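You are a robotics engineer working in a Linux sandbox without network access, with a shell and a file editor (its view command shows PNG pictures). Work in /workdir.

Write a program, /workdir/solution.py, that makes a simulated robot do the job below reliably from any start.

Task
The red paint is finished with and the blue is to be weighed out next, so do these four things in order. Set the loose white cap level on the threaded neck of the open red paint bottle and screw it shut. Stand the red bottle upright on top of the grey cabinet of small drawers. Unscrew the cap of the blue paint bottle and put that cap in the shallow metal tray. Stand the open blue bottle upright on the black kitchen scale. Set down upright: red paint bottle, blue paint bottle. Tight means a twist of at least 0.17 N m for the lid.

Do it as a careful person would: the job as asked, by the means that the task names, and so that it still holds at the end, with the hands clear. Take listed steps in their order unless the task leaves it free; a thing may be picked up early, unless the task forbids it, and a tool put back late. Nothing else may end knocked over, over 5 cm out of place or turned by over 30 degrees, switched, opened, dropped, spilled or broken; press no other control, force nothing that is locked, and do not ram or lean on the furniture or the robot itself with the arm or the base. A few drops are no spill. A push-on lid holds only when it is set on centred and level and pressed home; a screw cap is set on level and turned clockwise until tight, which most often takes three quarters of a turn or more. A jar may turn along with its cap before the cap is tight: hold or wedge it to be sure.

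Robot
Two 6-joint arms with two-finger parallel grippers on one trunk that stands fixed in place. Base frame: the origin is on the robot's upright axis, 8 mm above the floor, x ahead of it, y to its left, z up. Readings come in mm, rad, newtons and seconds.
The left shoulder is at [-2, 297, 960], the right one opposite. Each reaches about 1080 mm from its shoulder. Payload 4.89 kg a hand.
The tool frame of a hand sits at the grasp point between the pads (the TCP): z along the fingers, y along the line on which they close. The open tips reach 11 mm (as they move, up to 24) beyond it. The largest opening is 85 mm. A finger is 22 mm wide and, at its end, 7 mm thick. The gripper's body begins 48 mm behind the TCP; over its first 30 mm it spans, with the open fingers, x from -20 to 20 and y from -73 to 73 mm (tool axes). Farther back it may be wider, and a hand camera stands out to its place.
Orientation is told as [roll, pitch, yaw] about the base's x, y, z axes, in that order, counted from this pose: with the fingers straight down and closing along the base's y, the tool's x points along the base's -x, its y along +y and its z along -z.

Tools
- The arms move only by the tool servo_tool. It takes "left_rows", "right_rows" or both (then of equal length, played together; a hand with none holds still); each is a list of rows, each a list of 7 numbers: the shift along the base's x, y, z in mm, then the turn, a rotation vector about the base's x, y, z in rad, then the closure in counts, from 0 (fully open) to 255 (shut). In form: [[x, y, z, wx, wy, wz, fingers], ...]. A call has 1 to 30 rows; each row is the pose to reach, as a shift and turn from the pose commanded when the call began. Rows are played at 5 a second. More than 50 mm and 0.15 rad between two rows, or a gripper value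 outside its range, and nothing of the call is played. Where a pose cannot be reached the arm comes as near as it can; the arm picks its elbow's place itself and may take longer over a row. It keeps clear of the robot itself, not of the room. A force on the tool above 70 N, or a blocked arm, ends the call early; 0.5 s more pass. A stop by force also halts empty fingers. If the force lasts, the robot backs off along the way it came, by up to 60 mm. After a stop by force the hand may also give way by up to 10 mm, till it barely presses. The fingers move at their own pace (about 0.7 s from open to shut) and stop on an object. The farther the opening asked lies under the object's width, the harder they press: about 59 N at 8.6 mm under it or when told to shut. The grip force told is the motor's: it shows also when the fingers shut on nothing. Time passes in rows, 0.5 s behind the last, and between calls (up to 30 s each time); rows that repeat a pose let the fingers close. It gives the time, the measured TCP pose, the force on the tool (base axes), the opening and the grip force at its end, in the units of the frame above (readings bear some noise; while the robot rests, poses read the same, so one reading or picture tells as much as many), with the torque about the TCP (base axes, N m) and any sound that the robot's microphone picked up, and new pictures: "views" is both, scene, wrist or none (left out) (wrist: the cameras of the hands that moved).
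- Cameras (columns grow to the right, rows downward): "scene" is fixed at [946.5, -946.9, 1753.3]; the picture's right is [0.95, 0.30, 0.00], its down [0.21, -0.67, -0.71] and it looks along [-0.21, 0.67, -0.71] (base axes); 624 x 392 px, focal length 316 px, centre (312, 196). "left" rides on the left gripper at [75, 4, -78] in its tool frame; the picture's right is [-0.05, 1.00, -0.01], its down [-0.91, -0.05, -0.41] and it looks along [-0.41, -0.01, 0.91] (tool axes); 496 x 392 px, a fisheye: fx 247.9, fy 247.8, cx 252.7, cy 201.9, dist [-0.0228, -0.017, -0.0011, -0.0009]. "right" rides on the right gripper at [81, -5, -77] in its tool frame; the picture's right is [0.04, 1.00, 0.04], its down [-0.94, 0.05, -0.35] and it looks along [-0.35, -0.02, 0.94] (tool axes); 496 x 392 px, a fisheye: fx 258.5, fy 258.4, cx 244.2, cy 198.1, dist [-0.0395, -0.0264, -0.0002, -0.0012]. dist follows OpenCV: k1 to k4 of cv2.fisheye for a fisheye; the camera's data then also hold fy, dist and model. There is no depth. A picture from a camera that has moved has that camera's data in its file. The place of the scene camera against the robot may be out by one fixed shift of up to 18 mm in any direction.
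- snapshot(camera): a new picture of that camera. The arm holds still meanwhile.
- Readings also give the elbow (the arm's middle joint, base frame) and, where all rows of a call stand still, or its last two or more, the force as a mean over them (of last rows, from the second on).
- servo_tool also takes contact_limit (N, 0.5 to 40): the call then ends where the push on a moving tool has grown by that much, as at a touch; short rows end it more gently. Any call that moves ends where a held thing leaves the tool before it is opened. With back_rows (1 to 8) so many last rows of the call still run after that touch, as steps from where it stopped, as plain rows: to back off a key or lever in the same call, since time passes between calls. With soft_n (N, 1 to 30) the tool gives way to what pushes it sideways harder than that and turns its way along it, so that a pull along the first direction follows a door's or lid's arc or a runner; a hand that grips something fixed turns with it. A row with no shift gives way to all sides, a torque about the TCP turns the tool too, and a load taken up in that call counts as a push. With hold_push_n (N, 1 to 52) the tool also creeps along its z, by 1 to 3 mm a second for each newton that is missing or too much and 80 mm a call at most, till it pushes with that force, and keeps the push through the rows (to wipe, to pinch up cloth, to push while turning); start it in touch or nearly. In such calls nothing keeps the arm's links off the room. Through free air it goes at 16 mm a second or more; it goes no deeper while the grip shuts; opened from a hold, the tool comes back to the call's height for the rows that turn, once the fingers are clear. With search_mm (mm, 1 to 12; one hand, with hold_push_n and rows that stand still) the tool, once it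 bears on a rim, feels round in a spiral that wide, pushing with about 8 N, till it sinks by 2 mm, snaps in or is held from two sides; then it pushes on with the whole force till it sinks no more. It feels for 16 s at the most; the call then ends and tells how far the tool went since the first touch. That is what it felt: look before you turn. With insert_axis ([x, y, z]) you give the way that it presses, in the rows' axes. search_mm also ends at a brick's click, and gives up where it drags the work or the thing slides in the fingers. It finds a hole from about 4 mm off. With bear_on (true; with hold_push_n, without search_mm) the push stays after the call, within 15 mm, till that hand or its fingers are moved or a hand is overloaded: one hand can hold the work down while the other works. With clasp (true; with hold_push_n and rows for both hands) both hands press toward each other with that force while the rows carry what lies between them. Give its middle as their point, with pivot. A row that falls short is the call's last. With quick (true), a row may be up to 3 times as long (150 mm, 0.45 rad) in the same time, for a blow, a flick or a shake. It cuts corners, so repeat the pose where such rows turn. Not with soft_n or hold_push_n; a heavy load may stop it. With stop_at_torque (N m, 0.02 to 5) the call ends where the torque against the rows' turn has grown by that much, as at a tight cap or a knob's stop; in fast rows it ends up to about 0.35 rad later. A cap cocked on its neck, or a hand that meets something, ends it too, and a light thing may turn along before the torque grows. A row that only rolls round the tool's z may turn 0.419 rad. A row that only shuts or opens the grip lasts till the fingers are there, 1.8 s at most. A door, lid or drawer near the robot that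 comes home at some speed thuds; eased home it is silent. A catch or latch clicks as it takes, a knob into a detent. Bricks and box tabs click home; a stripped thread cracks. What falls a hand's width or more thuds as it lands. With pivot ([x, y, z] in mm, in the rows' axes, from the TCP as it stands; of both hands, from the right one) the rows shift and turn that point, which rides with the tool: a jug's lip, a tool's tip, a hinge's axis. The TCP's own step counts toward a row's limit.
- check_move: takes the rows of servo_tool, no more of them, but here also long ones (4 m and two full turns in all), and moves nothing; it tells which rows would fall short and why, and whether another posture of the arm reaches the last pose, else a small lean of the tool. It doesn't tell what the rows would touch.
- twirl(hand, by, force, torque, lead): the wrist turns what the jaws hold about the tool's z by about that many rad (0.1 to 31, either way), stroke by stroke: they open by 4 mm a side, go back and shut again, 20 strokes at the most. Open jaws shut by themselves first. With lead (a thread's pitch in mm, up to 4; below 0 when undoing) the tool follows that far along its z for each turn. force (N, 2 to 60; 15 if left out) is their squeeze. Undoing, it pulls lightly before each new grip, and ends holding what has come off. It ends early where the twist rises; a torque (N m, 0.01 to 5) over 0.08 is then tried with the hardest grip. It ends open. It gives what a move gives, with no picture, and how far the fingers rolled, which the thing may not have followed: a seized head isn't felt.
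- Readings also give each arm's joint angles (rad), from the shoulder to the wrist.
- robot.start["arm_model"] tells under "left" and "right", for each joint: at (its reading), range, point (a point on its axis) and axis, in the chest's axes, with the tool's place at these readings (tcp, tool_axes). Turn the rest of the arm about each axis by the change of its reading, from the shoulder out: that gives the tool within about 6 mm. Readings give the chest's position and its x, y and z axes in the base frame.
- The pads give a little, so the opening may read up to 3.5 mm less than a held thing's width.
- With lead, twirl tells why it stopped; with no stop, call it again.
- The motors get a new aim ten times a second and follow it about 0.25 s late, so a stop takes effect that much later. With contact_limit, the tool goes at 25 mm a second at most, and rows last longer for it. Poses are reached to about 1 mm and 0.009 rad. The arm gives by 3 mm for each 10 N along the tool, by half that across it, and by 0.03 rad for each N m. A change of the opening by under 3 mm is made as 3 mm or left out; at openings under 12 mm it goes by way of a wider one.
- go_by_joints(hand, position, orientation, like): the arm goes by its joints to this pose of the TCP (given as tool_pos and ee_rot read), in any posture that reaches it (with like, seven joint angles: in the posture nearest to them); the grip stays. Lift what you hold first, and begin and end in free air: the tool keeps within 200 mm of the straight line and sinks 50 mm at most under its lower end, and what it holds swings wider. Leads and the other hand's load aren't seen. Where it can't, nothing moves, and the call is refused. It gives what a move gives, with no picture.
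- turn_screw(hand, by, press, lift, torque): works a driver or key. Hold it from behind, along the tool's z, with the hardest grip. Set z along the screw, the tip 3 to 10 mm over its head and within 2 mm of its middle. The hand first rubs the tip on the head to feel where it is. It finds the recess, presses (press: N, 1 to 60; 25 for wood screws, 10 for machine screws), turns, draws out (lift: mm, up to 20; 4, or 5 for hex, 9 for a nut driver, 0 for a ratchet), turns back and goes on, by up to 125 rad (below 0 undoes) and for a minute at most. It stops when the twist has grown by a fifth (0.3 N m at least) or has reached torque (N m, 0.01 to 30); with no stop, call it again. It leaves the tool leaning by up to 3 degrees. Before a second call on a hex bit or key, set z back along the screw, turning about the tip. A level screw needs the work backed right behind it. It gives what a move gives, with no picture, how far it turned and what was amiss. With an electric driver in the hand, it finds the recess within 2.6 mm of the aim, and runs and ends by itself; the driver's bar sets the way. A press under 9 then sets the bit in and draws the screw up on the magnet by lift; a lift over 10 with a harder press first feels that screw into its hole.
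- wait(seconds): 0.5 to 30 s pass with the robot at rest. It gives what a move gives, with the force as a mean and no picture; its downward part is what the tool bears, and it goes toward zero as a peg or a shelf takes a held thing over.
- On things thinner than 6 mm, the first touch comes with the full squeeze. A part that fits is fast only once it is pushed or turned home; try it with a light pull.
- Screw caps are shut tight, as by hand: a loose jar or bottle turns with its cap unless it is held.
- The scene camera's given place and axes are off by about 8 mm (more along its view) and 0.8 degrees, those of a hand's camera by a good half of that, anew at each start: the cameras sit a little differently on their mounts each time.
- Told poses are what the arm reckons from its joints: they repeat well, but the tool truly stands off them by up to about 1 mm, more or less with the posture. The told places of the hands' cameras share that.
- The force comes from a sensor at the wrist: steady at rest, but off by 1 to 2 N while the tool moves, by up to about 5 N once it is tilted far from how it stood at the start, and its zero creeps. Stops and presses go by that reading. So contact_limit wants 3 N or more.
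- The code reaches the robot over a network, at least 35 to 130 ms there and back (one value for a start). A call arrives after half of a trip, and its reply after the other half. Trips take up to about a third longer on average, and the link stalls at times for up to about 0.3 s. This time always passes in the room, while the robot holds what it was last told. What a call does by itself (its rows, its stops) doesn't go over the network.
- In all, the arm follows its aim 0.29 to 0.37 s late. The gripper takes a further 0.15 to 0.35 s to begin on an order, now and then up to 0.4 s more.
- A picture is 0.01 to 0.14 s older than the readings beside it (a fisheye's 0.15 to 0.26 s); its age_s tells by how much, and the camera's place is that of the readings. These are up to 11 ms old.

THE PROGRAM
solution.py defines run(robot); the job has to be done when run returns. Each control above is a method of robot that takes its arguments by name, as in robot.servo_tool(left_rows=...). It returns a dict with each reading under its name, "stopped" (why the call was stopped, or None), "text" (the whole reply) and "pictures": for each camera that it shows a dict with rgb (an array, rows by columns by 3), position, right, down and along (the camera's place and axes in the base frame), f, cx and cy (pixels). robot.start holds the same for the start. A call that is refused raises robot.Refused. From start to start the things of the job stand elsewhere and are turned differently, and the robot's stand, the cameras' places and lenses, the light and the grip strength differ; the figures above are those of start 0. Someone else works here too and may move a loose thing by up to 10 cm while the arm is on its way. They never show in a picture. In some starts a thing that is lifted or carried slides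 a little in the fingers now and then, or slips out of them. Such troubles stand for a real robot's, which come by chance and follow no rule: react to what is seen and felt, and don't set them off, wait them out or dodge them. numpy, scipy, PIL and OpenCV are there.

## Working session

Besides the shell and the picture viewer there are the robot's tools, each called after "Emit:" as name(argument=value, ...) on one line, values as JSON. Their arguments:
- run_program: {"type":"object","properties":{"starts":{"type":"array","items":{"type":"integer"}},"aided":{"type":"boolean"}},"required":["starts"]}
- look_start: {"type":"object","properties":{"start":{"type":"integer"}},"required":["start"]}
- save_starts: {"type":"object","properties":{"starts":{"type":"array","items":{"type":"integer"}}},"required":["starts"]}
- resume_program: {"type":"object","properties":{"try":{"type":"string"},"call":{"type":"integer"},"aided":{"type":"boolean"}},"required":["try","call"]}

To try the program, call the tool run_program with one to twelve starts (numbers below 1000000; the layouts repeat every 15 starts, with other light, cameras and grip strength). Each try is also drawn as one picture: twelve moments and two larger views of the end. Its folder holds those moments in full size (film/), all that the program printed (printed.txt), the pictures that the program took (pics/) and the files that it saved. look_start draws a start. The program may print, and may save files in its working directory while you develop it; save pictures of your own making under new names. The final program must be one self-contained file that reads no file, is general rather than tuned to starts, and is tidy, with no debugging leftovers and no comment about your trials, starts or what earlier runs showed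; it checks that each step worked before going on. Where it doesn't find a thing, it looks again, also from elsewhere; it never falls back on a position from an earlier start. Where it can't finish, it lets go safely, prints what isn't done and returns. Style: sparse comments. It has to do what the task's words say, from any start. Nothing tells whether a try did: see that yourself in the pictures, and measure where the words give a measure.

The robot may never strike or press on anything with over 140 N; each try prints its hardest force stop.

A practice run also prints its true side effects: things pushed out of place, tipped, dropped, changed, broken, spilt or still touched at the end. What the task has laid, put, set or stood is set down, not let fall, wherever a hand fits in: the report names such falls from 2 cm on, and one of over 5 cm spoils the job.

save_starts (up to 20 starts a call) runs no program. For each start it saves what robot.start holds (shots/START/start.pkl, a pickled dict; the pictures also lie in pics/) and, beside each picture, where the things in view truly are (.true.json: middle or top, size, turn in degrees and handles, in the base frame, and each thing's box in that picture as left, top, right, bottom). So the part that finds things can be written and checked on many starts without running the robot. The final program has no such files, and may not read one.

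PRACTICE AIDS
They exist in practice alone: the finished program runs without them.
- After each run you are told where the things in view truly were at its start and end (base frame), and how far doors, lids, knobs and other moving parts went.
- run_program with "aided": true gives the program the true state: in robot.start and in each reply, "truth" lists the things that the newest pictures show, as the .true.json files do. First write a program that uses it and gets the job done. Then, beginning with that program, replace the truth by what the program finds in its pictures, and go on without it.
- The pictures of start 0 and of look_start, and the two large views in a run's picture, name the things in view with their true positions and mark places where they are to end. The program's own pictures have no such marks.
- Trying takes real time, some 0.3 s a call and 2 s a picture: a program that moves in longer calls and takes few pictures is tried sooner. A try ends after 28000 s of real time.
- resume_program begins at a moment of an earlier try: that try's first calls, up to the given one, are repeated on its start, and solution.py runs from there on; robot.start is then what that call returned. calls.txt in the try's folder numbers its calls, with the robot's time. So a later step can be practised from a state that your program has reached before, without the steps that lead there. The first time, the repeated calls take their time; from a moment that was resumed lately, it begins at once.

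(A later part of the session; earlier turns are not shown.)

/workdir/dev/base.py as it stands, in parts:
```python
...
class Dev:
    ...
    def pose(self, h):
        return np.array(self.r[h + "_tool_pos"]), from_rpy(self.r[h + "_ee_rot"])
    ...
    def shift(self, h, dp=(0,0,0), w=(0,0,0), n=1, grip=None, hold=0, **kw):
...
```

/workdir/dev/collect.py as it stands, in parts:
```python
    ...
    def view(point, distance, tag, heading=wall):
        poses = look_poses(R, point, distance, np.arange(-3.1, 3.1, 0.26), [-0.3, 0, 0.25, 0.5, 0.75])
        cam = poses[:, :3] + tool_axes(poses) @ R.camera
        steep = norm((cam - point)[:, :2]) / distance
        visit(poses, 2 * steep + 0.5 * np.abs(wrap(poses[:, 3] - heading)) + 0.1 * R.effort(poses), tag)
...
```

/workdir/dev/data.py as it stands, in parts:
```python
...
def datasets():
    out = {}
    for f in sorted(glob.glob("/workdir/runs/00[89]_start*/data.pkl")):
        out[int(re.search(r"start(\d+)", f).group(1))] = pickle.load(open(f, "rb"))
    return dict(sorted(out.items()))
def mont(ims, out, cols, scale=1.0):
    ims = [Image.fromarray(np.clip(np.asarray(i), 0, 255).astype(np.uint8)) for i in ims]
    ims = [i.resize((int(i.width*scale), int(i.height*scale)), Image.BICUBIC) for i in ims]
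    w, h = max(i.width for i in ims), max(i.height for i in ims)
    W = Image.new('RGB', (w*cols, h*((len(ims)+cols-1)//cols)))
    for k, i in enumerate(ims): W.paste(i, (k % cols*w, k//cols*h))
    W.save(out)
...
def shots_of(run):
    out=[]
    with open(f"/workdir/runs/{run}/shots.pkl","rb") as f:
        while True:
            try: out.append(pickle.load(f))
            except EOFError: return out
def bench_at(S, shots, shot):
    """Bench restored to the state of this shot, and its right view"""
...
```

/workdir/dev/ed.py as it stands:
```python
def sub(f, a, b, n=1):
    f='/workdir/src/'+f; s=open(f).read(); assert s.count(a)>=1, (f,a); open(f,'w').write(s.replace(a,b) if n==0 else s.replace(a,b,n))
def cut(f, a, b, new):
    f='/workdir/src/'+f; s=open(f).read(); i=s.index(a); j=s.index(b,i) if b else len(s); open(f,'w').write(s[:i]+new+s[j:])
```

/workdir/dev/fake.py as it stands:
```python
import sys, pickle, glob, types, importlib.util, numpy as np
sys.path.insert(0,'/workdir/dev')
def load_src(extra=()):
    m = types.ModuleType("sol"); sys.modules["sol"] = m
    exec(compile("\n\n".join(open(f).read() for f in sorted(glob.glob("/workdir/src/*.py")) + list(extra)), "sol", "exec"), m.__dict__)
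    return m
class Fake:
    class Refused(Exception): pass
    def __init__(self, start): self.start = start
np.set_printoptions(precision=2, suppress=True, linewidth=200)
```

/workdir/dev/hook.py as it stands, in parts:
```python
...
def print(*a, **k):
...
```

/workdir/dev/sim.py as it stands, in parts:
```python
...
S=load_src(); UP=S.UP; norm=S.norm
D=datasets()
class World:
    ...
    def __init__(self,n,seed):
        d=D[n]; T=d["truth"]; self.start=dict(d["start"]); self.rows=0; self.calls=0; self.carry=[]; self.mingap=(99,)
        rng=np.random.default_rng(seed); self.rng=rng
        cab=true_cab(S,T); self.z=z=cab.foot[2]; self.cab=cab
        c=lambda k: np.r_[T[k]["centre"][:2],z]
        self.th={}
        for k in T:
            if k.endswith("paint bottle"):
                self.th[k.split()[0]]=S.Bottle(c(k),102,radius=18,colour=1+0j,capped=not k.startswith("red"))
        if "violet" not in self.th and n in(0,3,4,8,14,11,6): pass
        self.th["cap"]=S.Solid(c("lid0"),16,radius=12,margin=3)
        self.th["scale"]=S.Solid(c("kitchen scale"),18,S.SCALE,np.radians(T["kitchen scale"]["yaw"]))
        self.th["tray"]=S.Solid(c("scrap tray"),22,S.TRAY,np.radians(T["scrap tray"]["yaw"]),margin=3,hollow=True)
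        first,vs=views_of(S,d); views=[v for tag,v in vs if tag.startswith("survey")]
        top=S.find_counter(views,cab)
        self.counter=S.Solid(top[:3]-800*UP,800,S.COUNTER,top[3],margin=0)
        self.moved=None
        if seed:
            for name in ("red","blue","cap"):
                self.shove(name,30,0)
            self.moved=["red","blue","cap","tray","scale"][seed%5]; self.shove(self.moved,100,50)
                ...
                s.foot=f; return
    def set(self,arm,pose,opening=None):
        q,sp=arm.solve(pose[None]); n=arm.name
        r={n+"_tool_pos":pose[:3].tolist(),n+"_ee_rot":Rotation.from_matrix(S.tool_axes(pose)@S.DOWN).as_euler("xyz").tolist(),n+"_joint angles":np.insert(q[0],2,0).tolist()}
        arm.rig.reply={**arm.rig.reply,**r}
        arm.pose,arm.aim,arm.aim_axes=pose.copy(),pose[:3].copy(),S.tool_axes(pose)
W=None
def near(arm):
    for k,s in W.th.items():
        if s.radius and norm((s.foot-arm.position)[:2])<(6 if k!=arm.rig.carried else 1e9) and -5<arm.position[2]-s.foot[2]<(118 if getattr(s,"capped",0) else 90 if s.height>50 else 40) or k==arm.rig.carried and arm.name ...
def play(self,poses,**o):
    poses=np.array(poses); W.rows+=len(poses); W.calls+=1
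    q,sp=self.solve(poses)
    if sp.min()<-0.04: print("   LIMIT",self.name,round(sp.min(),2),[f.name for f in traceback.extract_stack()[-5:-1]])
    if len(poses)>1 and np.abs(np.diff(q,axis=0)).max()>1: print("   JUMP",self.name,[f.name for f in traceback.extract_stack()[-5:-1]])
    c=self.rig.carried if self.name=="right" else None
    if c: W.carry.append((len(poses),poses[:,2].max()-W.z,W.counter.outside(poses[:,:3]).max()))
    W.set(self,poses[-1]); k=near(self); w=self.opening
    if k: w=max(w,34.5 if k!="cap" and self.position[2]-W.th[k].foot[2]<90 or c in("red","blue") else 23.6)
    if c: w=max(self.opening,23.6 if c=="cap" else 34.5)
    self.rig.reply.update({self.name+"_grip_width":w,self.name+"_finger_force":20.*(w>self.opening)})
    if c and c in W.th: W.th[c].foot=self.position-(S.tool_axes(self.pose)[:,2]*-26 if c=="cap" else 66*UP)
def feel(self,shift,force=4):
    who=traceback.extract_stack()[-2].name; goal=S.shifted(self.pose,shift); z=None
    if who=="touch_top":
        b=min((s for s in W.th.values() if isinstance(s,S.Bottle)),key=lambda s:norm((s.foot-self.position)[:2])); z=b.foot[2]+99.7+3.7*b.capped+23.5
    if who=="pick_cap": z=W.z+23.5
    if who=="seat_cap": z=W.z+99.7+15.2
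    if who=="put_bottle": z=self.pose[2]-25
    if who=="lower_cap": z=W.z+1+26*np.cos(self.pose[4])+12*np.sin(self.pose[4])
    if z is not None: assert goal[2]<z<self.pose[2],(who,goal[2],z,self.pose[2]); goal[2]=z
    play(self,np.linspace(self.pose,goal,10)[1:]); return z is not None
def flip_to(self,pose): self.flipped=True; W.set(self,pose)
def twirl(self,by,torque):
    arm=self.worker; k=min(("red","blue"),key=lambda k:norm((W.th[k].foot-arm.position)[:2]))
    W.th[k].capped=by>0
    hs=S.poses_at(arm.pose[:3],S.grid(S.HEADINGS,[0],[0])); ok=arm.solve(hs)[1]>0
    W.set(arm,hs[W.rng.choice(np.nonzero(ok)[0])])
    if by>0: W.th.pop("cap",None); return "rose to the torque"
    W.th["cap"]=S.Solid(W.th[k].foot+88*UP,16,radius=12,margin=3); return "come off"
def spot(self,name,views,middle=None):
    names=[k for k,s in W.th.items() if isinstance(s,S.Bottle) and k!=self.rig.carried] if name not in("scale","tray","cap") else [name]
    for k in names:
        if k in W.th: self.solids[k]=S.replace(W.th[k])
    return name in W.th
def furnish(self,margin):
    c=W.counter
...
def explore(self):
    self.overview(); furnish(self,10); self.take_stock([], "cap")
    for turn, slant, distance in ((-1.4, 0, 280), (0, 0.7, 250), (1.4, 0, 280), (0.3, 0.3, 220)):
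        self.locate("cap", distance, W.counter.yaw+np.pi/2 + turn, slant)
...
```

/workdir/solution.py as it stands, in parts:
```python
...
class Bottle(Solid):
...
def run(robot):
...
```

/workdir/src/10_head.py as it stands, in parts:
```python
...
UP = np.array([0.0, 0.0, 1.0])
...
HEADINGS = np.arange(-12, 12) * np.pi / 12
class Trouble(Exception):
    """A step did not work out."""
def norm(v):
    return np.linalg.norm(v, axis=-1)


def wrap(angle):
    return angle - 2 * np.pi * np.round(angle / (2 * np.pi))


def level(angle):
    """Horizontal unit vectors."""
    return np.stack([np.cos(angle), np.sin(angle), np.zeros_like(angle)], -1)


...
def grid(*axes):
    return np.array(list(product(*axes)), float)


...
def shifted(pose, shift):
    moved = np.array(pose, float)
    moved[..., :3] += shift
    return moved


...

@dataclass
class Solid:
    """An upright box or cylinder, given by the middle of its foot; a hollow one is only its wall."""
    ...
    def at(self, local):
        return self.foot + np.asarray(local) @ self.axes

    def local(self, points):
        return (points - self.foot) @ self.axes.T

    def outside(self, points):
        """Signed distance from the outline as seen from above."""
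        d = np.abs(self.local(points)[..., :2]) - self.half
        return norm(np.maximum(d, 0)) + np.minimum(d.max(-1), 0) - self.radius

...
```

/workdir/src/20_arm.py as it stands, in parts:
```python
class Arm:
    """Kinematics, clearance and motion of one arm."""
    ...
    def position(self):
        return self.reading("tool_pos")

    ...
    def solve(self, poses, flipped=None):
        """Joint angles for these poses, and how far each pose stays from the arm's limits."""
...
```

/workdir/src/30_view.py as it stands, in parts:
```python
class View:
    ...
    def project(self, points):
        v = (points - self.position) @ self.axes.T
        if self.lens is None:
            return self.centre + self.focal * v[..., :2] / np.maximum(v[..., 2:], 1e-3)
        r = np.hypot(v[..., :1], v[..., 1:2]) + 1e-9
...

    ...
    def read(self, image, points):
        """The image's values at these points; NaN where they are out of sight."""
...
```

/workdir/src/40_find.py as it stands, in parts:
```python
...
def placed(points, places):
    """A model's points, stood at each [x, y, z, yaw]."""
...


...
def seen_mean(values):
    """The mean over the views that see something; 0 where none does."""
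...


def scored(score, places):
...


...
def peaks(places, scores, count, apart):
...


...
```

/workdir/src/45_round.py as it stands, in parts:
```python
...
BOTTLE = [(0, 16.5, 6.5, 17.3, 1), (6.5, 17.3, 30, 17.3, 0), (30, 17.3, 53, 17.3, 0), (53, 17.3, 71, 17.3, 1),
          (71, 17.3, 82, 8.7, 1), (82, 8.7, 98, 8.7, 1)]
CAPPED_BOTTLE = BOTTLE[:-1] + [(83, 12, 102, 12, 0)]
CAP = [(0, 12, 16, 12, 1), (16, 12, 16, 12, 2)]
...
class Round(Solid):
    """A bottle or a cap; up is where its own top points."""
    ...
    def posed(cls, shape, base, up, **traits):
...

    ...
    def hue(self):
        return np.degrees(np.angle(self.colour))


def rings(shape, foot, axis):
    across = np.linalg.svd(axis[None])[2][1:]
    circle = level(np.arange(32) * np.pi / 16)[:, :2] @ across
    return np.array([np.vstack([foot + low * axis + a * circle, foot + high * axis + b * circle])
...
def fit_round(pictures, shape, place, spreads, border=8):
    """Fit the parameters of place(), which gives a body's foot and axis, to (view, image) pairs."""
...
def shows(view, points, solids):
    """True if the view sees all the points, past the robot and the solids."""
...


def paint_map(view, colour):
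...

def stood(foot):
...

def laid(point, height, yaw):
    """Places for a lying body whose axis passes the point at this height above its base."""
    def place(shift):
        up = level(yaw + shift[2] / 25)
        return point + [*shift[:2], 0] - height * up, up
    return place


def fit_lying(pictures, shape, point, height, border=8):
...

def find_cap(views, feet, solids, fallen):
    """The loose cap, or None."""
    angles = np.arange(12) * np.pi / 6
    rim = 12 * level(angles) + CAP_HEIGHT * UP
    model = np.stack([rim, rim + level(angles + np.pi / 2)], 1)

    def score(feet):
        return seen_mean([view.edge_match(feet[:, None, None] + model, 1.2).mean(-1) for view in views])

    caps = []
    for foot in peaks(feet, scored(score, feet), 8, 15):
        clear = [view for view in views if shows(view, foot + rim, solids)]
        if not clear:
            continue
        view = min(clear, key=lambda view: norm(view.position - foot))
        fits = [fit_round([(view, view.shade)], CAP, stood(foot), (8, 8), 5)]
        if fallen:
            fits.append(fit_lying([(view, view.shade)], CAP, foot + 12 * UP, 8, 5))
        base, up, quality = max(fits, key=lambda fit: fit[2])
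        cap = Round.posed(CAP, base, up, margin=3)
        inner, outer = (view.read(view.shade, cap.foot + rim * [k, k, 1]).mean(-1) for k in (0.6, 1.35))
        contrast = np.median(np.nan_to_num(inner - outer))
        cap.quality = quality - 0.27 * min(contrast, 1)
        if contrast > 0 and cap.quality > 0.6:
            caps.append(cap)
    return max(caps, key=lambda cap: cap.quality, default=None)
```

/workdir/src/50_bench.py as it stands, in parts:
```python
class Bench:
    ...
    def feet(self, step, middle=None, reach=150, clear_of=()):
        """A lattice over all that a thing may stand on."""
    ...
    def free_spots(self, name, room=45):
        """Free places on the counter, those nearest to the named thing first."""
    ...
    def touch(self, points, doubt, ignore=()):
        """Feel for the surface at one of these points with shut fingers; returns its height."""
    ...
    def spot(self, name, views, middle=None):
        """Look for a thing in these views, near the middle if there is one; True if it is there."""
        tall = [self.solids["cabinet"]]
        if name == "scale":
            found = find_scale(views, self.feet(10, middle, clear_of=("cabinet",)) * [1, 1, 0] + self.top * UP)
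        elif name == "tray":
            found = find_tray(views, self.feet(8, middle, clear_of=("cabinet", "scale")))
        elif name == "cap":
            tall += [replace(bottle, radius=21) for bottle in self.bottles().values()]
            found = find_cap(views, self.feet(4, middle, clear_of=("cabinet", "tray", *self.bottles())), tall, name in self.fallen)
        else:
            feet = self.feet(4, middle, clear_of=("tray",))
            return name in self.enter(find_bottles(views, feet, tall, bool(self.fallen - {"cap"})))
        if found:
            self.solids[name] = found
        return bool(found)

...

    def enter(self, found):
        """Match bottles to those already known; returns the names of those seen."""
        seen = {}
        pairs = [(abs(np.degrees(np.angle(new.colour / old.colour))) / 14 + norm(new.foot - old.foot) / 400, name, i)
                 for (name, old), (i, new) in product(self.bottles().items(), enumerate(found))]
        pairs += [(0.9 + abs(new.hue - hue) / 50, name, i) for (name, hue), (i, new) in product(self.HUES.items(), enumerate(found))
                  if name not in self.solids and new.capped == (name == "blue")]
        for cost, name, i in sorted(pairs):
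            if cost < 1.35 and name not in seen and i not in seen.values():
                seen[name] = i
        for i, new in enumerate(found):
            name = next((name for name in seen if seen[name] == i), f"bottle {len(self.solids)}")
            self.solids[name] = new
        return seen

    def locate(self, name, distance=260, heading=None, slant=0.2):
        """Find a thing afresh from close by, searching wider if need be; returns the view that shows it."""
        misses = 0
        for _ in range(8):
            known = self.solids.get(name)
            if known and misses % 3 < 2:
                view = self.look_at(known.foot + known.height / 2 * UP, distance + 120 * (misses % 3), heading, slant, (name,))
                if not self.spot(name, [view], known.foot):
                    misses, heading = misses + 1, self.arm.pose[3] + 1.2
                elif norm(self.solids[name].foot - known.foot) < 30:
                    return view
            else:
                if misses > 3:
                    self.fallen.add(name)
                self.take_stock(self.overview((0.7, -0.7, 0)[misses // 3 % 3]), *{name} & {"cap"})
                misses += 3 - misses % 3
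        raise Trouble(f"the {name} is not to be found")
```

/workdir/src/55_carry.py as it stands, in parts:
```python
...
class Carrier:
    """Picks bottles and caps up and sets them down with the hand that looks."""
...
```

```bash
cd /workdir/dev && python3 - <<'EOF'
s=open('sim.py').read()
s=s.replace('S.Bottle(c(k),102,radius=18,colour=1+0j,capped=not k.startswith("red"))','S.Round(c(k),102,radius=18,colour=1+0j,capped=not k.startswith("red"))')
s=s.replace('self.th["cap"]=S.Solid(c("lid0"),16,radius=12,margin=3)','self.th["cap"]=S.Round.posed(S.CAP,c("lid0"),UP,margin=3)')
s=s.replace('W.th["cap"]=S.Solid(W.th[k].foot+88*UP,16,radius=12,margin=3)','W.th["cap"]=S.Round.posed(S.CAP,W.th[k].foot+88*UP,UP,margin=3)')
s=s.replace('isinstance(s,S.Bottle) and k!=self.rig.carried','isinstance(s,S.Round) and k not in ("cap",self.rig.carried)')
a=s.index('def near(arm)'); b=s.index('def flip_to')
s=s[:a]+'''def near(arm):
    for k,s in W.th.items():
        if s.radius and s.distance(arm.position)<(14 if k=="cap" else 0) and (k!="cap" or arm.name=="right"): return k
        if s.radius and s.up[2]==0 and s.distance(arm.position)<12: return k
        if s.radius and s.capped and norm((s.foot-arm.position)[:2])<6 and 90<arm.position[2]-s.foot[2]<118: return k
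def play(self,poses,**o):
    poses=np.array(poses); W.rows+=len(poses); W.calls+=1
    q,sp=self.solve(poses)
    if sp.min()<-0.04: print("   LIMIT",self.name,round(sp.min(),2),[f.name for f in traceback.extract_stack()[-5:-1]])
    if len(poses)>1 and np.abs(np.diff(q,axis=0)).max()>1: print("   JUMP",self.name,[f.name for f in traceback.extract_stack()[-5:-1]])
    c=self.rig.carried if self.name=="right" else None
    if c: W.carry.append((len(poses),poses[:,2].max()-W.z,W.counter.outside(poses[:,:3]).max()))
    W.set(self,poses[-1]); k=near(self); w=self.opening
    if k: w=max(w,34.5 if k!="cap" and self.position[2]-W.th[k].foot[2]<90 else 23.6)
    if c: w=max(self.opening,23.6 if c=="cap" else 34.5)
    if c and W.slip==c and len(poses)>6:
        W.slip=None; w=self.opening; W.topple(c,self.position)
    self.rig.reply.update({self.name+"_grip_width":w,self.name+"_finger_force":20.*(w>self.opening)})
    if c and self.empty: raise S.Trouble("slip")
_release=S.Carrier.release
def release(self,foot,spare=18):
    k=self.rig.carried; _release(self,foot,spare); t=self.solids[k]; old=W.th[k]
    shape=S.CAP if k=="cap" else S.CAPPED_BOTTLE if old.capped else S.BOTTLE
    up=t.up/norm(t.up)
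    if abs(up[2])>0.9: W.th[k]=S.Round.posed(shape,foot.copy(),np.sign(up[2])*UP,capped=old.capped,colour=old.colour,margin=old.margin)
    else:
        up=up*[1,1,0]; up/=norm(up); W.th[k]=S.Round.posed(shape,foot+old.radius*UP-shape[-1][2]/2*up,up,capped=old.capped,colour=old.colour,margin=old.margin)
S.Carrier.release=release
def feel(self,shift,force=4):
    who=traceback.extract_stack()[-2].name; goal=S.shifted(self.pose,shift); z=None
    if who=="touch":
        b=min((s for k,s in W.th.items() if isinstance(s,S.Round) and k!="cap"),key=lambda s:norm((s.foot-self.position)[:2]))
        z=b.foot[2]+99.7+3.7*b.capped+23.5 if norm((b.foot-self.position)[:2])<10 else W.z+23.5
    if who=="seat_cap": z=W.z+99.7+15.2
    if who=="put": z=self.pose[2]-25
    if who=="lay_in_tray": z=self.pose[2]-44
    if z is not None: assert goal[2]<z<self.pose[2],(who,goal[2],z,self.pose[2]); goal[2]=z
    play(self,np.linspace(self.pose,goal,10)[1:]); return z is not None
'''+s[b:]
s=s.replace('''        self.moved=None
''','''        self.moved=None; self.slip=SLIP
''')
s=s.replace('''    def set(self,arm''','''    def topple(self,name,at):
        old=self.th[name]; shape=S.CAP if name=="cap" else S.CAPPED_BOTTLE if old.capped else S.BOTTLE
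        for i in range(900):
            up=S.level(self.rng.uniform(0,7)); mid=np.r_[at[:2]+self.rng.normal(0,30+i/3,2),self.z+old.radius]
            new=S.Round.posed(shape,mid-shape[-1][2]/2*up,up,capped=old.capped,colour=old.colour,margin=old.margin)
            pts=mid+np.outer([-1,0,1],up)*new.half[0]
            if self.counter.outside(pts).max()<-25 and all(o.outside(pts).min()>old.radius for k,o in [*self.th.items(),("c",self.cab)] if k!=name):
                self.th[name]=new; return
        raise RuntimeError
    def set(self,arm''')
s=s.replace('D=datasets()','D=datasets(); import os; SLIP=os.environ.get("SLIP")')
s=s.replace('''    for turn, slant, distance in ((-1.4''','''    spots = self.free_spots("cap"); self.touch(spots[self.solids["cap"].outside(spots) > 35][:5], 35)
    for turn, slant, distance in ((-1.4''')
open('sim.py','w').write(s)
EOF
export OMP_NUM_THREADS=1; time python3 sim.py all 0 v 2>&1 | tail -30 | cut -c1-400
```

```text
0 seed 0  rows 838 carry 132 out -81 cpu 15 
1 seed 0  rows 927 carry 169 out -80 cpu 19 
2 seed 0  rows 884 carry 147 out -78 cpu 22 
3 seed 0  rows 862 carry 139 out -58 cpu 17 
4 seed 0  rows 815 carry 133 out -76 cpu 17 
5 seed 0  rows 945 carry 173 out -52 cpu 19 
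6 seed 0  rows 826 carry 142 out -45 cpu 18 
7 seed 0  rows 900 carry 149 out -69 cpu 16 
8 seed 0  rows 835 carry 137 out -37 cpu 19 
9 seed 0  rows 950 carry 180 out -82 cpu 20 
10 seed 0  rows 871 carry 130 out -71 cpu 21 
11 seed 0  rows 808 carry 128 out -59 cpu 14 
13 seed 0  rows 953 carry 165 out -71 cpu 15 
14 seed 0  rows 836 carry 137 out -71 cpu 21 
14 of 14 clean
real	2m15.466s
user	4m8.842s
sys	0m5.287s
```

```bash
cd /workdir/dev && export OMP_NUM_THREADS=1; time SLIP=red python3 sim.py all 0 v 2>&1 | tail -30 | cut -c1-400
```

```text
0 seed 0  rows 1030 carry 191 out -77 cpu 21 cap_red: slip
1 seed 0  rows 1075 carry 179 out -80 cpu 27 cap_red: slip
2 seed 0  rows 1132 carry 229 out -78 cpu 30 shelve_red: slip
3 seed 0  rows 1182 carry 217 out -58 cpu 27 shelve_red: slip
4 seed 0  rows 784 carry 52 out -76 cpu 18 shelve_red: slip | shelve_red: the right hand has no clear way | Not done: standing the red bottle on the cabinet; putting the blue bottle's cap in the tray; standing the blue
5 seed 0  rows 1133 carry 209 out 22 cpu 31 cap_red: slip
6 seed 0  rows 1091 carry 211 out -45 cpu 26 cap_red: slip
7 seed 0  rows 1101 carry 207 out -28 cpu 29 cap_red: slip
8 seed 0  rows 775 carry 53 out -37 cpu 23 shelve_red: slip | shelve_red: the right hand has no clear way | Not done: standing the red bottle on the cabinet; putting the blue bottle's cap in the tray; standing the blue
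9 seed 0  rows 1153 carry 240 out 20 cpu 25 cap_red: slip
10 seed 0  rows 1110 carry 208 out 8 cpu 27 cap_red: slip
11 seed 0  rows 1023 carry 156 out -59 cpu 19 cap_red: slip
13 seed 0  rows 1182 carry 235 out -63 cpu 26 cap_red: slip
14 seed 0  rows 1066 carry 214 out -65 cpu 29 shelve_red: slip
0 of 14 clean
real	3m10.916s
user	5m54.050s
sys	0m6.078s
```

```bash
cd /workdir/dev && cat dbg.py | head -30; cat > dbg4.py <<'EOF'
import os,sys
import sim
from sim import *
n=int(sys.argv[1]); seed=int(sys.argv[2])
sim.W=W=World(n,seed and seed+1000*n)
_t=S.Carrier.tip_up
def t(self,name):
    th=self.solids[name]; c=W.counter
    print("tip",name,"local",c.local(th.foot).round(),"yaw rel",np.degrees(S.wrap(th.yaw-c.yaw)).round(),th.up,"foot",th.foot.round())
    print({k:c.local(s.foot).round()[:2].tolist() for k,s in self.solids.items() if k not in("shelf","mast","wall","counter")})
    _t(self,name)
S.Carrier.tip_up=t
_tr=S.Arm.travel
def tr(self,goals,costs=(0,)):
    who=traceback.extract_stack()[-2].name
    try: i=_tr(self,goals,costs)
    except S.Trouble: print("  fail",who,np.sort(costs)[:4]); raise
    if who in("pick","put"): print("  ",who,np.atleast_2d(goals)[i],np.asarray(costs)[i].round(1))
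    return i
S.Arm.travel=tr
S.run(W)
EOF
export OMP_NUM_THREADS=1; SLIP=red python3 dbg4.py 4 0 | head -14 & SLIP=red python3 dbg4.py 8 0 > /tmp/o8; wait; head -14 /tmp/o8
```

```text
import sim, sys
from sim import *
_tr=S.Arm.travel; count=[0]
def why(arm,pose,**c):
    q,sp=arm.solve(pose[None]); out={"spare":round(float(sp[0]),2)}
    keep=dict(arm.rig.solids)
    for k in keep:
        ign=tuple(x for x in keep if x!=k)
        g=arm.joint_clearance(q,ignore=ign,others=(np.zeros((0,3)),[]))[0]
        if g<20: out[k]=round(float(g))
    out["self"]=round(float(arm.joint_clearance(q,ignore=tuple(keep),others=(np.zeros((0,3)),[]))[0])); out["partner"]=round(float(arm.joint_clearance(q,ignore=tuple(keep))[0]))
    return out, q[0]
def travel(self,goals,costs=(0,),**c):
    try: return _tr(self,goals,costs,**c)
    except S.Trouble:
        count[0]+=1
        if count[0]<=int(sys.argv[3]):
            goals=np.atleast_2d(goals); o=np.argsort(costs)[:3]
            sys.stderr.write(f"FAIL {[f.name for f in traceback.extract_stack()[-4:-1]]} from {self.pose} {why(self,self.pose)}\n")
            for i in o: sys.stderr.write(f"   cost {costs[i]:.1f} {goals[i]} {why(self,goals[i])}\n")
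            sys.stderr.write("   "+" ".join(f"{k}{s.foot[:2].round()}" for k,s in self.rig.solids.items())+"\n")
        raise
S.Arm.travel=travel
print(sim.one((int(sys.argv[1]),int(sys.argv[2])))[0])
   pick [ 519.   -118.    933.      2.88    0.      0.  ] 0.5
seat True [ 0.   0.  15.2]
top over rim 3.7000000000000455 99.70000000000005
   pick [ 638.62 -305.22  962.05    1.31    0.45    0.  ] 0.1
  fail put [0.23 0.24 0.24 0.25]
shelve_red: slip
tip red local [-200.   -4.  800.] yaw rel -157.0 [-0.89  0.46  0.  ] foot [ 697. -129.  797.]
{'cabinet': [-252.0, 122.0], 'scale': [133.0, -75.0], 'tray': [400.0, -104.0], 'red': [-200.0, -4.0], 'blue': [-42.0, -72.0], 'green': [394.0, 151.0], 'orange': [244.0, 158.0], 'sand': [176.0, 153.0]}
  fail pick [1001.04 1001.15 1001.25 1001.36]
shelve_red: the right hand has no clear way
tip red local [-200.   -4.  800.] yaw rel -157.0 [-0.89  0.46  0.  ] foot [ 697. -129.  797.]
{'cabinet': [-252.0, 122.0], 'scale': [133.0, -75.0], 'tray': [400.0, -104.0], 'red': [-200.0, -4.0], 'blue': [-42.0, -72.0], 'green': [394.0, 151.0], 'orange': [244.0, 158.0], 'sand': [176.0, 153.0]}
  fail pick [1001.04 1001.15 1001.25 1001.36]
shelve_red: the right hand has no clear way
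   pick [457.   -84.   929.     2.88   0.     0.  ] 0.5
seat True [ 0.   0.  15.2]
top over rim 3.7000000000000455 99.70000000000005
   pick [ 567.62 -318.22  958.05    1.31    0.45    0.  ] 0.1
  fail put [0.27 0.27 0.27 0.29]
shelve_red: slip
tip red local [-195.   -4.  800.] yaw rel -156.0 [-0.89  0.46  0.  ] foot [654. -95. 793.]
{'cabinet': [-248.0, 122.0], 'scale': [127.0, -96.0], 'tray': [386.0, -21.0], 'red': [-195.0, -4.0], 'blue': [-163.0, -32.0], 'orange': [267.0, 139.0], 'green': [403.0, 150.0], 'sand': [191.0, 160.0]}
  fail pick [1001.01 1001.12 1001.31 1001.42]
shelve_red: the right hand has no clear way
tip red local [-195.   -4.  800.] yaw rel -156.0 [-0.89  0.46  0.  ] foot [654. -95. 793.]
{'cabinet': [-248.0, 122.0], 'scale': [127.0, -96.0], 'tray': [386.0, -21.0], 'red': [-195.0, -4.0], 'blue': [-163.0, -32.0], 'orange': [267.0, 139.0], 'green': [403.0, 150.0], 'sand': [191.0, 160.0]}
  fail pick [1001.01 1001.12 1001.31 1001.42]
shelve_red: the right hand has no clear way
```

```bash
cd /workdir/dev && python3 - <<'EOF'
from data import *
sh=shots_of("017_start5")
print([(s["n"],s["where"][-3]) for s in sh])
EOF
python3 - <<'EOF'
import sys; sys.path.insert(0,'/workdir/dev')
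from data import *
S=load_src()
sh=shots_of("017_start5"); ims=[]
for s in sh:
    if 28<s["n"]<62:
        b,v=bench_at(S,sh,s); p=v.project(np.array([525,-646,b.top+17])).astype(int)
        im=np.pad(v.rgb,((80,80),(80,80),(0,0)))
        x,y=np.clip(p,[0,0],[495,391])
        ims.append(im[y+20:y+140,x+20:x+140])
mont(ims,"/workdir/tmp/m.png",5,1.8)
EOF
```

```text
[(5, 'look_at'), (7, 'look_at'), (9, 'look_at'), (11, 'look_at'), (13, 'look_at'), (15, 'look_at'), (17, 'look_at'), (19, 'look_at'), (23, 'hover'), (32, 'look_at'), (34, 'look_at'), (36, 'look_at'), (38, 'look_at'), (40, 'look_at'), (42, 'look_at'), (44, 'look_at'), (46, 'look_at'), (48, 'look_at'), (50, 'look_at'), (53, 'look_at'), (55, 'look_at'), (57, 'look_at'), (59, 'look_at'), (61, 'look_at'), (65, 'look_at'), (67, 'look_at'), (69, 'look_at'), (71, 'look_at'), (73, 'look_at'), (75, 'look_at'), (77, 'look_at'), (79, 'look_at'), (81, 'look_at'), (83, 'look_at'), (86, 'look_at'), (88, 'look_at'), (90, 'look_at'), (92, 'look_at'), (94, 'look_at'), (98, 'look_at'), (100, 'look_at'), (102, 'look_at'), (104, 'look_at'), (106, 'look_at'), (108, 'look_at'), (110, 'look_at'), (112, 'look_at'), (114, 'look_at'), (116, 'look_at'), (119, 'look_at'), (121, 'look_at'), (123, 'look_at'), (125, 'look_at'), (127, 'look_at'), (131, 'look_at'), (133, 'look_at'), (135, 'look_at'), (137, 'look_at'), (139, 'look_at'), (141, 'look_at'), (143, 'look_at'), (145, 'look_at'), (147, 'look_at'), (149, 'look_at'), (152, 'look_at'), (154, 'look_at'), (156, 'look_at'), (158, 'look_at'), (160, 'look_at'), (164, 'look_at'), (166, 'look_at'), (168, 'look_at')]
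```

View /workdir/tmp/m.png

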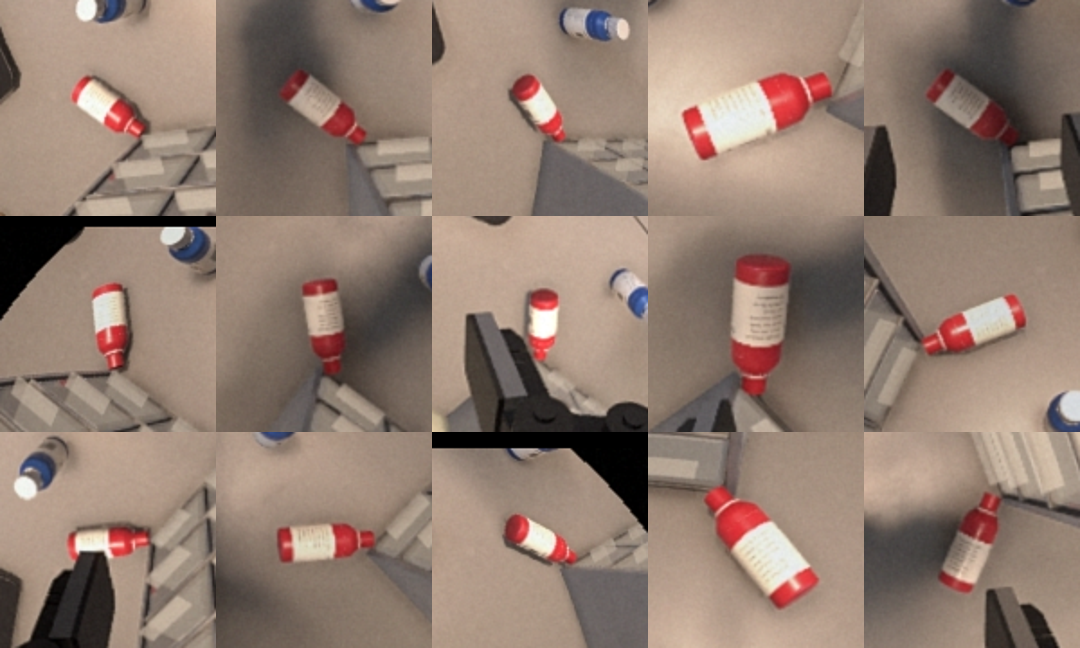

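```bash
cd /workdir/dev && python3 - <<'EOF'
from ed import *
cut('45_round.py','def laid(','def find_cap(','''def laid(place, height):
    """Places for a lying body whose axis passes [x, y, z] at this height above its base, and points along the yaw."""
    def near(shift):
        up = level(place[3] + shift[2] / 25)
        return place[:3] + [*shift[:2], 0] - height * up, up
    return near


def nearest_clear(views, points, solids):
    clear = [view for view in views if shows(view, points, solids)]
    return sorted(clear, key=lambda view: norm(view.position - points.mean(0)))[:2]


def find_bottles(views, feet, solids):
    """The paint bottles that stand on these feet, the clearest first."""
    core = grid([-5, 5], [-5, 5], [-7, 0, 7])
    ring = 32 * level(np.arange(8) * np.pi / 4)

    def colour(view, points):
        return view.read(view.chroma, points[..., None, :] + core).mean(-2) @ [1, 1j]

    def contrast(view, points):
        inner = colour(view, points)
        outer = seen_mean(view.read(view.chroma, points + ring[:, None])) @ [1, 1j]
        return np.abs(inner) - np.maximum(0, np.real(outer * np.exp(-1j * np.angle(inner))))

    fits, points = [], feet + 62 * UP
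    for point in peaks(points, seen_mean([contrast(view, points) for view in views]), 10, 30):
        clear = nearest_clear(views, point + core, solids)
        colours = [colour(view, point) for view in clear]
        if not clear or min(np.abs(colours)) < 0.12:
            continue
        pictures = [(view, paint_map(view, own)) for view, own in zip(clear, colours)]
        for shape in (BOTTLE, CAPPED_BOTTLE):
            foot, _, quality = fit_round(pictures, shape, stood(point - 62 * UP), (8, 8))
            bottle = Round.posed(shape, foot, UP, quality=quality, colour=np.mean(colours), capped=shape is CAPPED_BOTTLE)
            fits.append((bottle, clear[0].position))
    bottles = []
    for bottle, eye in sorted(fits, key=lambda fit: -fit[0].quality):
        sight = bottle.foot + 62 * UP - eye
        if bottle.quality > 0.67 and all(norm(np.cross(other.foot - bottle.foot, sight)) > 20 * norm(sight) for other in bottles):
            bottles.append(bottle)
    return bottles


def find_lying_bottle(views, feet, solids, known):
    """The best fit of a known bottle on its side; its quality tells whether to believe it."""
    shape = CAPPED_BOTTLE if known.capped else BOTTLE
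    maps = {view: paint_map(view, known.colour) for view in views}
    painted = [grid([-6, 0, 8], [-8, 8], [0]), grid([-60], [-8, 8], [0])]
    bare = [grid([-45, -33, -21], [-6, 6], [10]), grid([-60, 0, 25], [-26, 26], [0])]

    def paint(points):
        return seen_mean([view.read(maps[view], points) for view in views])

    def score(places):
        return sum(sign * paint(placed(part, places)).mean(-1) for sign, parts in ((1, painted), (-1, bare)) for part in parts)

    points = feet + 17.5 * UP
    points = points[np.argsort(-paint(points))[:400]]
    places = np.c_[np.repeat(points, len(HEADINGS), 0), np.tile(HEADINGS, len(points))]
    fits = [replace(known, quality=0)]
    for place in peaks(places, scored(score, places), 3, 25):
        pictures = [(view, maps[view]) for view in nearest_clear(views, place[None, :3], solids)]
        if pictures:
            base, up, quality = fit_round(pictures, shape, laid(place, 64), (5, 5, 5))
            fits.append(Round.posed(shape, base, up, quality=quality, colour=known.colour, capped=known.capped))
    return max(fits, key=lambda fit: fit.quality)


''')
EOF
cat > t_fall.py <<'EOF'
from data import *
import time
S=load_src()
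sh=shots_of("017_start5")
prev=None
for s in sh:
    if 28<s["n"]<62:
        b,v=bench_at(S,sh,s); t=time.time()
        red=[x for x in sh if x["n"]==23][0]["solids"]; mk=lambda d:S.Round(**{a:x for a,x in d.items() if a in S.Round.__dataclass_fields__})
        out=[]
        for vs,name,mid in (([v],"red",np.array([525,-646,0])),([v,prev or v],"red",None),([v],"blue",red["blue"]["foot"]),([v,prev or v],"blue",None)):
            x=S.find_lying_bottle(vs,b.feet(4,mid,clear_of=("tray",)),[b.solids["cabinet"]],mk(red[name]))
            out.append(f"{x.foot.round()[:2]} {np.degrees(x.yaw):.0f} q{x.quality:.2f}")
        prev=v
        print(s["n"],*out,round(time.time()-t,1),sep=" | ")
EOF
python3 t_fall.py
```

```text
32 | [ 527. -645.] 50 q0.87 | [ 527. -645.] 50 q0.87 | [ 405. -629.] 92 q0.64 | [ 405. -629.] 92 q0.64 | 1.3
34 | [ 527. -643.] 48 q0.94 | [ 527. -644.] 49 q0.90 | [ 394. -610.] 53 q0.50 | [ 388. -610.] 1 q0.30 | 1.1
36 | [ 528. -642.] 49 q0.98 | [ 528. -643.] 49 q0.95 | [ 392. -550.] -25 q0.78 | [ 412. -549.] -141 q0.39 | 1.0
38 | [ 526. -644.] 48 q0.89 | [ 527. -644.] 49 q0.90 | [ 381. -603.] 53 q0.47 | [ 401. -554.] -71 q0.46 | 1.1
40 | [ 528. -644.] 48 q0.92 | [ 527. -644.] 48 q0.89 | [ 361. -637.] -135 q0.09 | [ 387. -583.] -50 q0.30 | 1.1
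42 | [ 526. -643.] 50 q0.86 | [ 527. -644.] 49 q0.88 | [ 403. -628.] 81 q0.64 | [ 408. -591.] -98 q0.32 | 0.9
44 | [ 527. -643.] 49 q0.95 | [ 527. -643.] 49 q0.90 | [ 390. -608.] 40 q0.43 | [ 644. -581.] -17 q0.12 | 1.0
46 | [ 529. -642.] 48 q0.99 | [ 528. -642.] 49 q0.94 | [ 390. -551.] -16 q0.77 | [ 644. -581.] -17 q0.12 | 0.9
48 | [ 528. -643.] 49 q0.93 | [ 528. -643.] 49 q0.93 | [ 403. -570.] -88 q0.57 | [ 288. -207.] -44 q0.24 | 1.2
50 | [ 526. -643.] 49 q0.85 | [ 527. -643.] 49 q0.87 | [ 402. -615.] 83 q0.40 | [ 401. -572.] -79 q0.36 | 1.1
53 | [ 526. -645.] 50 q0.88 | [ 526. -644.] 49 q0.85 | [ 423. -611.] -164 q0.47 | [ 404. -618.] 90 q0.34 | 0.9
55 | [ 527. -644.] 48 q0.94 | [ 527. -644.] 49 q0.90 | [ 343. -594.] -176 q0.07 | [ 422. -610.] 174 q0.31 | 0.9
57 | [ 528. -643.] 49 q0.97 | [ 527. -644.] 49 q0.94 | [ 384. -679.] -124 q0.00 | [ 393. -609.] 47 q0.55 | 1.0
59 | [ 526. -643.] 48 q0.89 | [ 527. -643.] 49 q0.91 | [ 454. -632.] -42 q0.09 | [ 404. -582.] -82 q0.33 | 1.0
61 | [ 526. -644.] 49 q0.91 | [ 526. -644.] 48 q0.90 | [ 410. -583.] -110 q0.26 | [ 410. -583.] -110 q0.29 | 1.1
```

```bash
cd /workdir/dev && cat > t_fall2.py <<'EOF'
from data import *
import time
S=load_src()
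sh=shots_of("017_start5")
prev=None
for s in sh:
    if 28<s["n"]<62:
        b,v=bench_at(S,sh,s); t=time.time()
        f=S.find_bottles([v],b.feet(4,np.array([525,-646,0]),clear_of=("tray",)),[b.solids["cabinet"]])
        print(s["n"],[(x.foot.round().tolist(),x.capped,round(x.hue),round(x.quality,2)) for x in f],round(time.time()-t,1))
EOF
python3 t_fall2.py; cd ..; ./lg 017_start5 22 30 220
```

```text
32 [([406.0, -599.0, 807.0], True, -137, np.float64(0.95)), ([511.0, -644.0, 807.0], True, -159, np.float64(0.73))] 0.4
34 [([407.0, -598.0, 807.0], True, -136, np.float64(0.92))] 0.2
36 [([406.0, -597.0, 807.0], True, -136, np.float64(0.97)), ([496.0, -704.0, 807.0], True, -6, np.float64(0.7))] 0.5
38 [([406.0, -598.0, 807.0], True, -136, np.float64(0.94))] 0.4
40 [] 0.5
42 [([406.0, -599.0, 807.0], True, -137, np.float64(0.95)), ([511.0, -643.0, 807.0], True, -156, np.float64(0.72))] 0.4
44 [([406.0, -597.0, 807.0], True, -135, np.float64(0.89))] 0.3
46 [([406.0, -596.0, 807.0], True, -136, np.float64(0.96)), ([496.0, -702.0, 807.0], True, -6, np.float64(0.7))] 0.4
48 [([406.0, -598.0, 807.0], True, -136, np.float64(0.95))] 0.6
50 [([405.0, -598.0, 807.0], True, -140, np.float64(0.81))] 0.4
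53 [([405.0, -600.0, 807.0], True, -136, np.float64(0.93))] 0.4
55 [([406.0, -598.0, 807.0], True, -137, np.float64(0.92))] 0.5
57 [([409.0, -650.0, 807.0], True, -137, np.float64(0.82)), ([496.0, -704.0, 807.0], True, -6, np.float64(0.71))] 0.5
59 [([406.0, -598.0, 807.0], True, -138, np.float64(0.93))] 0.3
61 [([406.0, -599.0, 807.0], True, -136, np.float64(0.93))] 0.4
22 t89 cap_red>make_room>pick_bottle>hover>travel r 13  [ 527 -747  972] w 56.4 gf 0 
23 t90 cap_red>make_room>pick_bottle>hover>shoot r 1  [ 527 -747  972] w 56.4 gf 0 
    spot red True [ 527.1 -699.   807.4] 0.86
24 t93 cap_red>make_room>pick_bottle>reach_in>line r 6  [ 527 -725  928] w 56.4 gf 0 
25 t99 cap_red>make_room>pick_bottle>reach_in>feel r 30  [ 527 -699  874] w 56.4 gf 0 
26 t101 cap_red>make_room>pick_bottle>grip r 1  [ 527 -699  874] w 34.3 gf 16 
27 t102 cap_red>make_room>pick_bottle>take>line r 3  [ 527 -699  892] w 34.3 gf 16 
    truth held red paint bottle [ 8.  0. 17.] tilt 0
28 t105 cap_red>make_room>put_bottle>travel r 16  [ 476 -621  974] w 30.4 gf 0 STOP stopped in row 8 (right hand): the held thing left the tool; the commanded pose is now the measured one
    TEXT heard: thud
    truth red paint bottle [ 529. -649.  824.] tilt 90
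PRINT cap_red: the right hand was stopped: stopped in row 8 (right hand): the held thing left the tool; the commanded pose is now the measured one
29 t106 recover>grip r 1  [ 476 -621  974] w 50.3 gf 0 
    truth red paint bottle [ 525. -646.  824.] tilt 90
30 t107 recover>let_go>rest_holder>travel l 1  [ 390  440 1150] w 70.4 gf 0 
```

```bash
cd /workdir/dev && python3 - <<'EOF'
from ed import *
sub('10_head.py','@dataclass\nclass Solid','@dataclass(eq=False)\nclass Solid')
sub('45_round.py','@dataclass\nclass Round','@dataclass(eq=False)\nclass Round')
sub('50_bench.py','''            feet = self.feet(4, middle, clear_of=("tray",))
            return name in self.enter(find_bottles(views, feet, tall, bool(self.fallen - {"cap"})))
''','''            return name in self.enter(self.bottles_in(views, self.feet(4, middle, clear_of=("tray",))), name)
''')
cut('50_bench.py','    def enter(self','    def locate','''    def bottles_in(self, views, feet):
        tall = [self.solids["cabinet"]]
        found = find_bottles(views, feet, tall)
        for name in self.fallen & self.bottles().keys():
            lying = find_lying_bottle(views, feet, tall, self.solids[name])
            rivals = [other for other in found if lying.outside(other.foot) < 70 and (other.quality < 0.8 or other.unlike(lying) < 1)]
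            if lying.quality > max([0.78] + [rival.quality for rival in rivals]):
                found = [lying] + [other for other in found if other not in rivals]
        return found

    def enter(self, found, sought):
        """Match bottles to those already known; returns the names of those seen."""
        pairs = [(new.unlike(old) + norm(new.foot - old.foot) / 400, name, new)
                 for (name, old), new in product(self.bottles().items(), found)]
        pairs += [(0.9 + abs(new.hue - hue) / 50, name, new) for (name, hue), new in product(self.HUES.items(), found)
                  if name not in self.solids and new.capped == (name == "blue")]
        names = {}
        for cost, name, new in sorted(pairs, key=lambda pair: pair[0]):
            if cost < 1.35 and new not in names and name not in names.values():
                names[new] = name
        for new in found:
            name = names.get(new, f"bottle {len(self.solids)}")
            if sought in (name, "bottles") or new.quality > 0.85:
                self.solids[name] = new
        return names.values()

''')
sub('45_round.py','''        return np.degrees(np.angle(self.colour))
''','''        return np.degrees(np.angle(self.colour))

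    def unlike(self, other):
        """The difference of hue; sightings of one bottle stay below 1."""
        return abs(np.degrees(np.angle(self.colour / other.colour))) / 14
''')
sub('45_round.py','''        clear = [view for view in views if shows(view, foot + rim, solids)]
        if not clear:
            continue
        view = min(clear, key=lambda view: norm(view.position - foot))
        fits = [fit_round([(view, view.shade)], CAP, stood(foot), (8, 8), 5)]
        if fallen:
            fits.append(fit_lying([(view, view.shade)], CAP, foot + 12 * UP, 8, 5))
''','''        clear = nearest_clear(views, foot + rim, solids)
        if not clear:
            continue
        view = clear[0]
        fits = [fit_round([(view, view.shade)], CAP, stood(foot), (8, 8), 5)]
        if fallen:
            fits += [fit_round([(view, view.shade)], CAP, laid(np.r_[foot + 12 * UP, yaw], 8), (6, 6, 10), 5) for yaw in HEADINGS[::6]]
''')
EOF
cd .. && ./build.sh dev/hook.py
```

```text
1595 solution.py
```

Emit:
run_program(starts=[5], aided=true)

```text
start 5: the program ran to its end; ended at 516 s after 168 calls; force stops 0; side effects: none; picture: runs/018_start5/film.png
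truly, at the start (base frame, mm): red paint bottle middle [527.0, -699.0, 855.0], turned 46.0 degrees; small parts cabinet top top [641.0, -420.0, 1106.0], turned -88.0 degrees; blue paint bottle middle [406.0, -598.0, 855.0], turned 92.0 degrees; scrap tray middle [469.0, -1117.0, 817.0], turned 73.0 degrees; kitchen scale pan top [421.0, -901.0, 824.0], turned 19.0 degrees; model brick middle [590.0, -383.0, 1040.0], turned 100.0 degrees; top second small parts cabinet drawer middle [634.0, -371.0, 1053.0], slid to 0.0 (shut 0.0, open 125.0); top third small parts cabinet drawer middle [638.0, -468.0, 1053.0], slid to 0.0 (shut 0.0, open 125.0); top left small parts cabinet drawer middle [631.0, -275.0, 1053.0], slid to 0.0 (shut 0.0, open 125.0); top right small parts cabinet drawer middle [641.0, -565.0, 1053.0], slid to 0.0 (shut 0.0, open 125.0); model brick middle [594.0, -480.0, 967.0], turned 79.0 degrees; second second small parts cabinet drawer middle [634.0, -371.0, 980.0], slid to 0.0 (shut 0.0, open 125.0); second third small parts cabinet drawer middle [638.0, -468.0, 980.0], slid to 0.0 (shut 0.0, open 125.0); lid middle [406.0, -598.0, 899.0], turned 92.0 degrees; second left small parts cabinet drawer middle [631.0, -275.0, 980.0], slid to -0.0 (shut 0.0, open 125.0); second right small parts cabinet drawer middle [641.0, -565.0, 980.0], slid to 0.0 (shut 0.0, open 125.0)
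truly, at the end (base frame, mm): red paint bottle middle [632.0, -422.0, 1155.0], turned 72.0 degrees; small parts cabinet top top [641.0, -420.0, 1106.0], turned -88.0 degrees; blue paint bottle middle [422.0, -901.0, 873.0], turned 62.0 degrees; scrap tray middle [469.0, -1117.0, 817.0], turned 73.0 degrees; kitchen scale pan top [421.0, -901.0, 824.0], turned 19.0 degrees; kitchen scale middle [427.0, -918.0, 815.0], turned 19.0 degrees; kitchen scale tare button middle [507.0, -981.0, 825.0], slid to -0.0 (shut 0.0, open 2.0); foam offcut middle [471.0, -1078.0, 815.0], turned 167.0 degrees; lid middle [450.0, -1110.0, 818.0], turned 1.0 degrees; foam offcut middle [482.0, -1122.0, 815.0], turned 120.0 degrees; foam offcut middle [448.0, -1149.0, 815.0], turned 69.0 degrees; lid middle [680.0, -937.0, 899.0], turned -120.0 degrees; lid middle [690.0, -1018.0, 899.0], turned -72.0 degrees; sand paint bottle middle [680.0, -937.0, 855.0], turned -120.0 degrees; lid middle [697.0, -871.0, 899.0], turned -56.0 degrees; orange paint bottle middle [690.0, -1018.0, 855.0], turned -72.0 degrees
truly, parts that move: top second small parts cabinet drawer slides from 0 (shut) to 125 (open) mm: 0 at the start, 0 to 0 on the way, 0 at the end; top third small parts cabinet drawer slides from 0 (shut) to 125 (open) mm: 0 at the start, 0 to 0 on the way, 0 at the end; top left small parts cabinet drawer slides from 0 (shut) to 125 (open) mm: 0 at the start, 0 to 0 on the way, 0 at the end; top right small parts cabinet drawer slides from 0 (shut) to 125 (open) mm: 0 at the start, 0 to 0 on the way, 0 at the end; second second small parts cabinet drawer slides from 0 (shut) to 125 (open) mm: 0 at the start, 0 to 0 on the way, 0 at the end; second third small parts cabinet drawer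 slides from 0 (shut) to 125 (open) mm: 0 at the start, 0 to 0 on the way, 0 at the end; second left small parts cabinet drawer slides from 0 (shut) to 125 (open) mm: -0 at the start, -0 to -0 on the way, -0 at the end; second right small parts cabinet drawer slides from 0 (shut) to 125 (open) mm: 0 at the start, 0 to 0 on the way, 0 at the end
Done.
```

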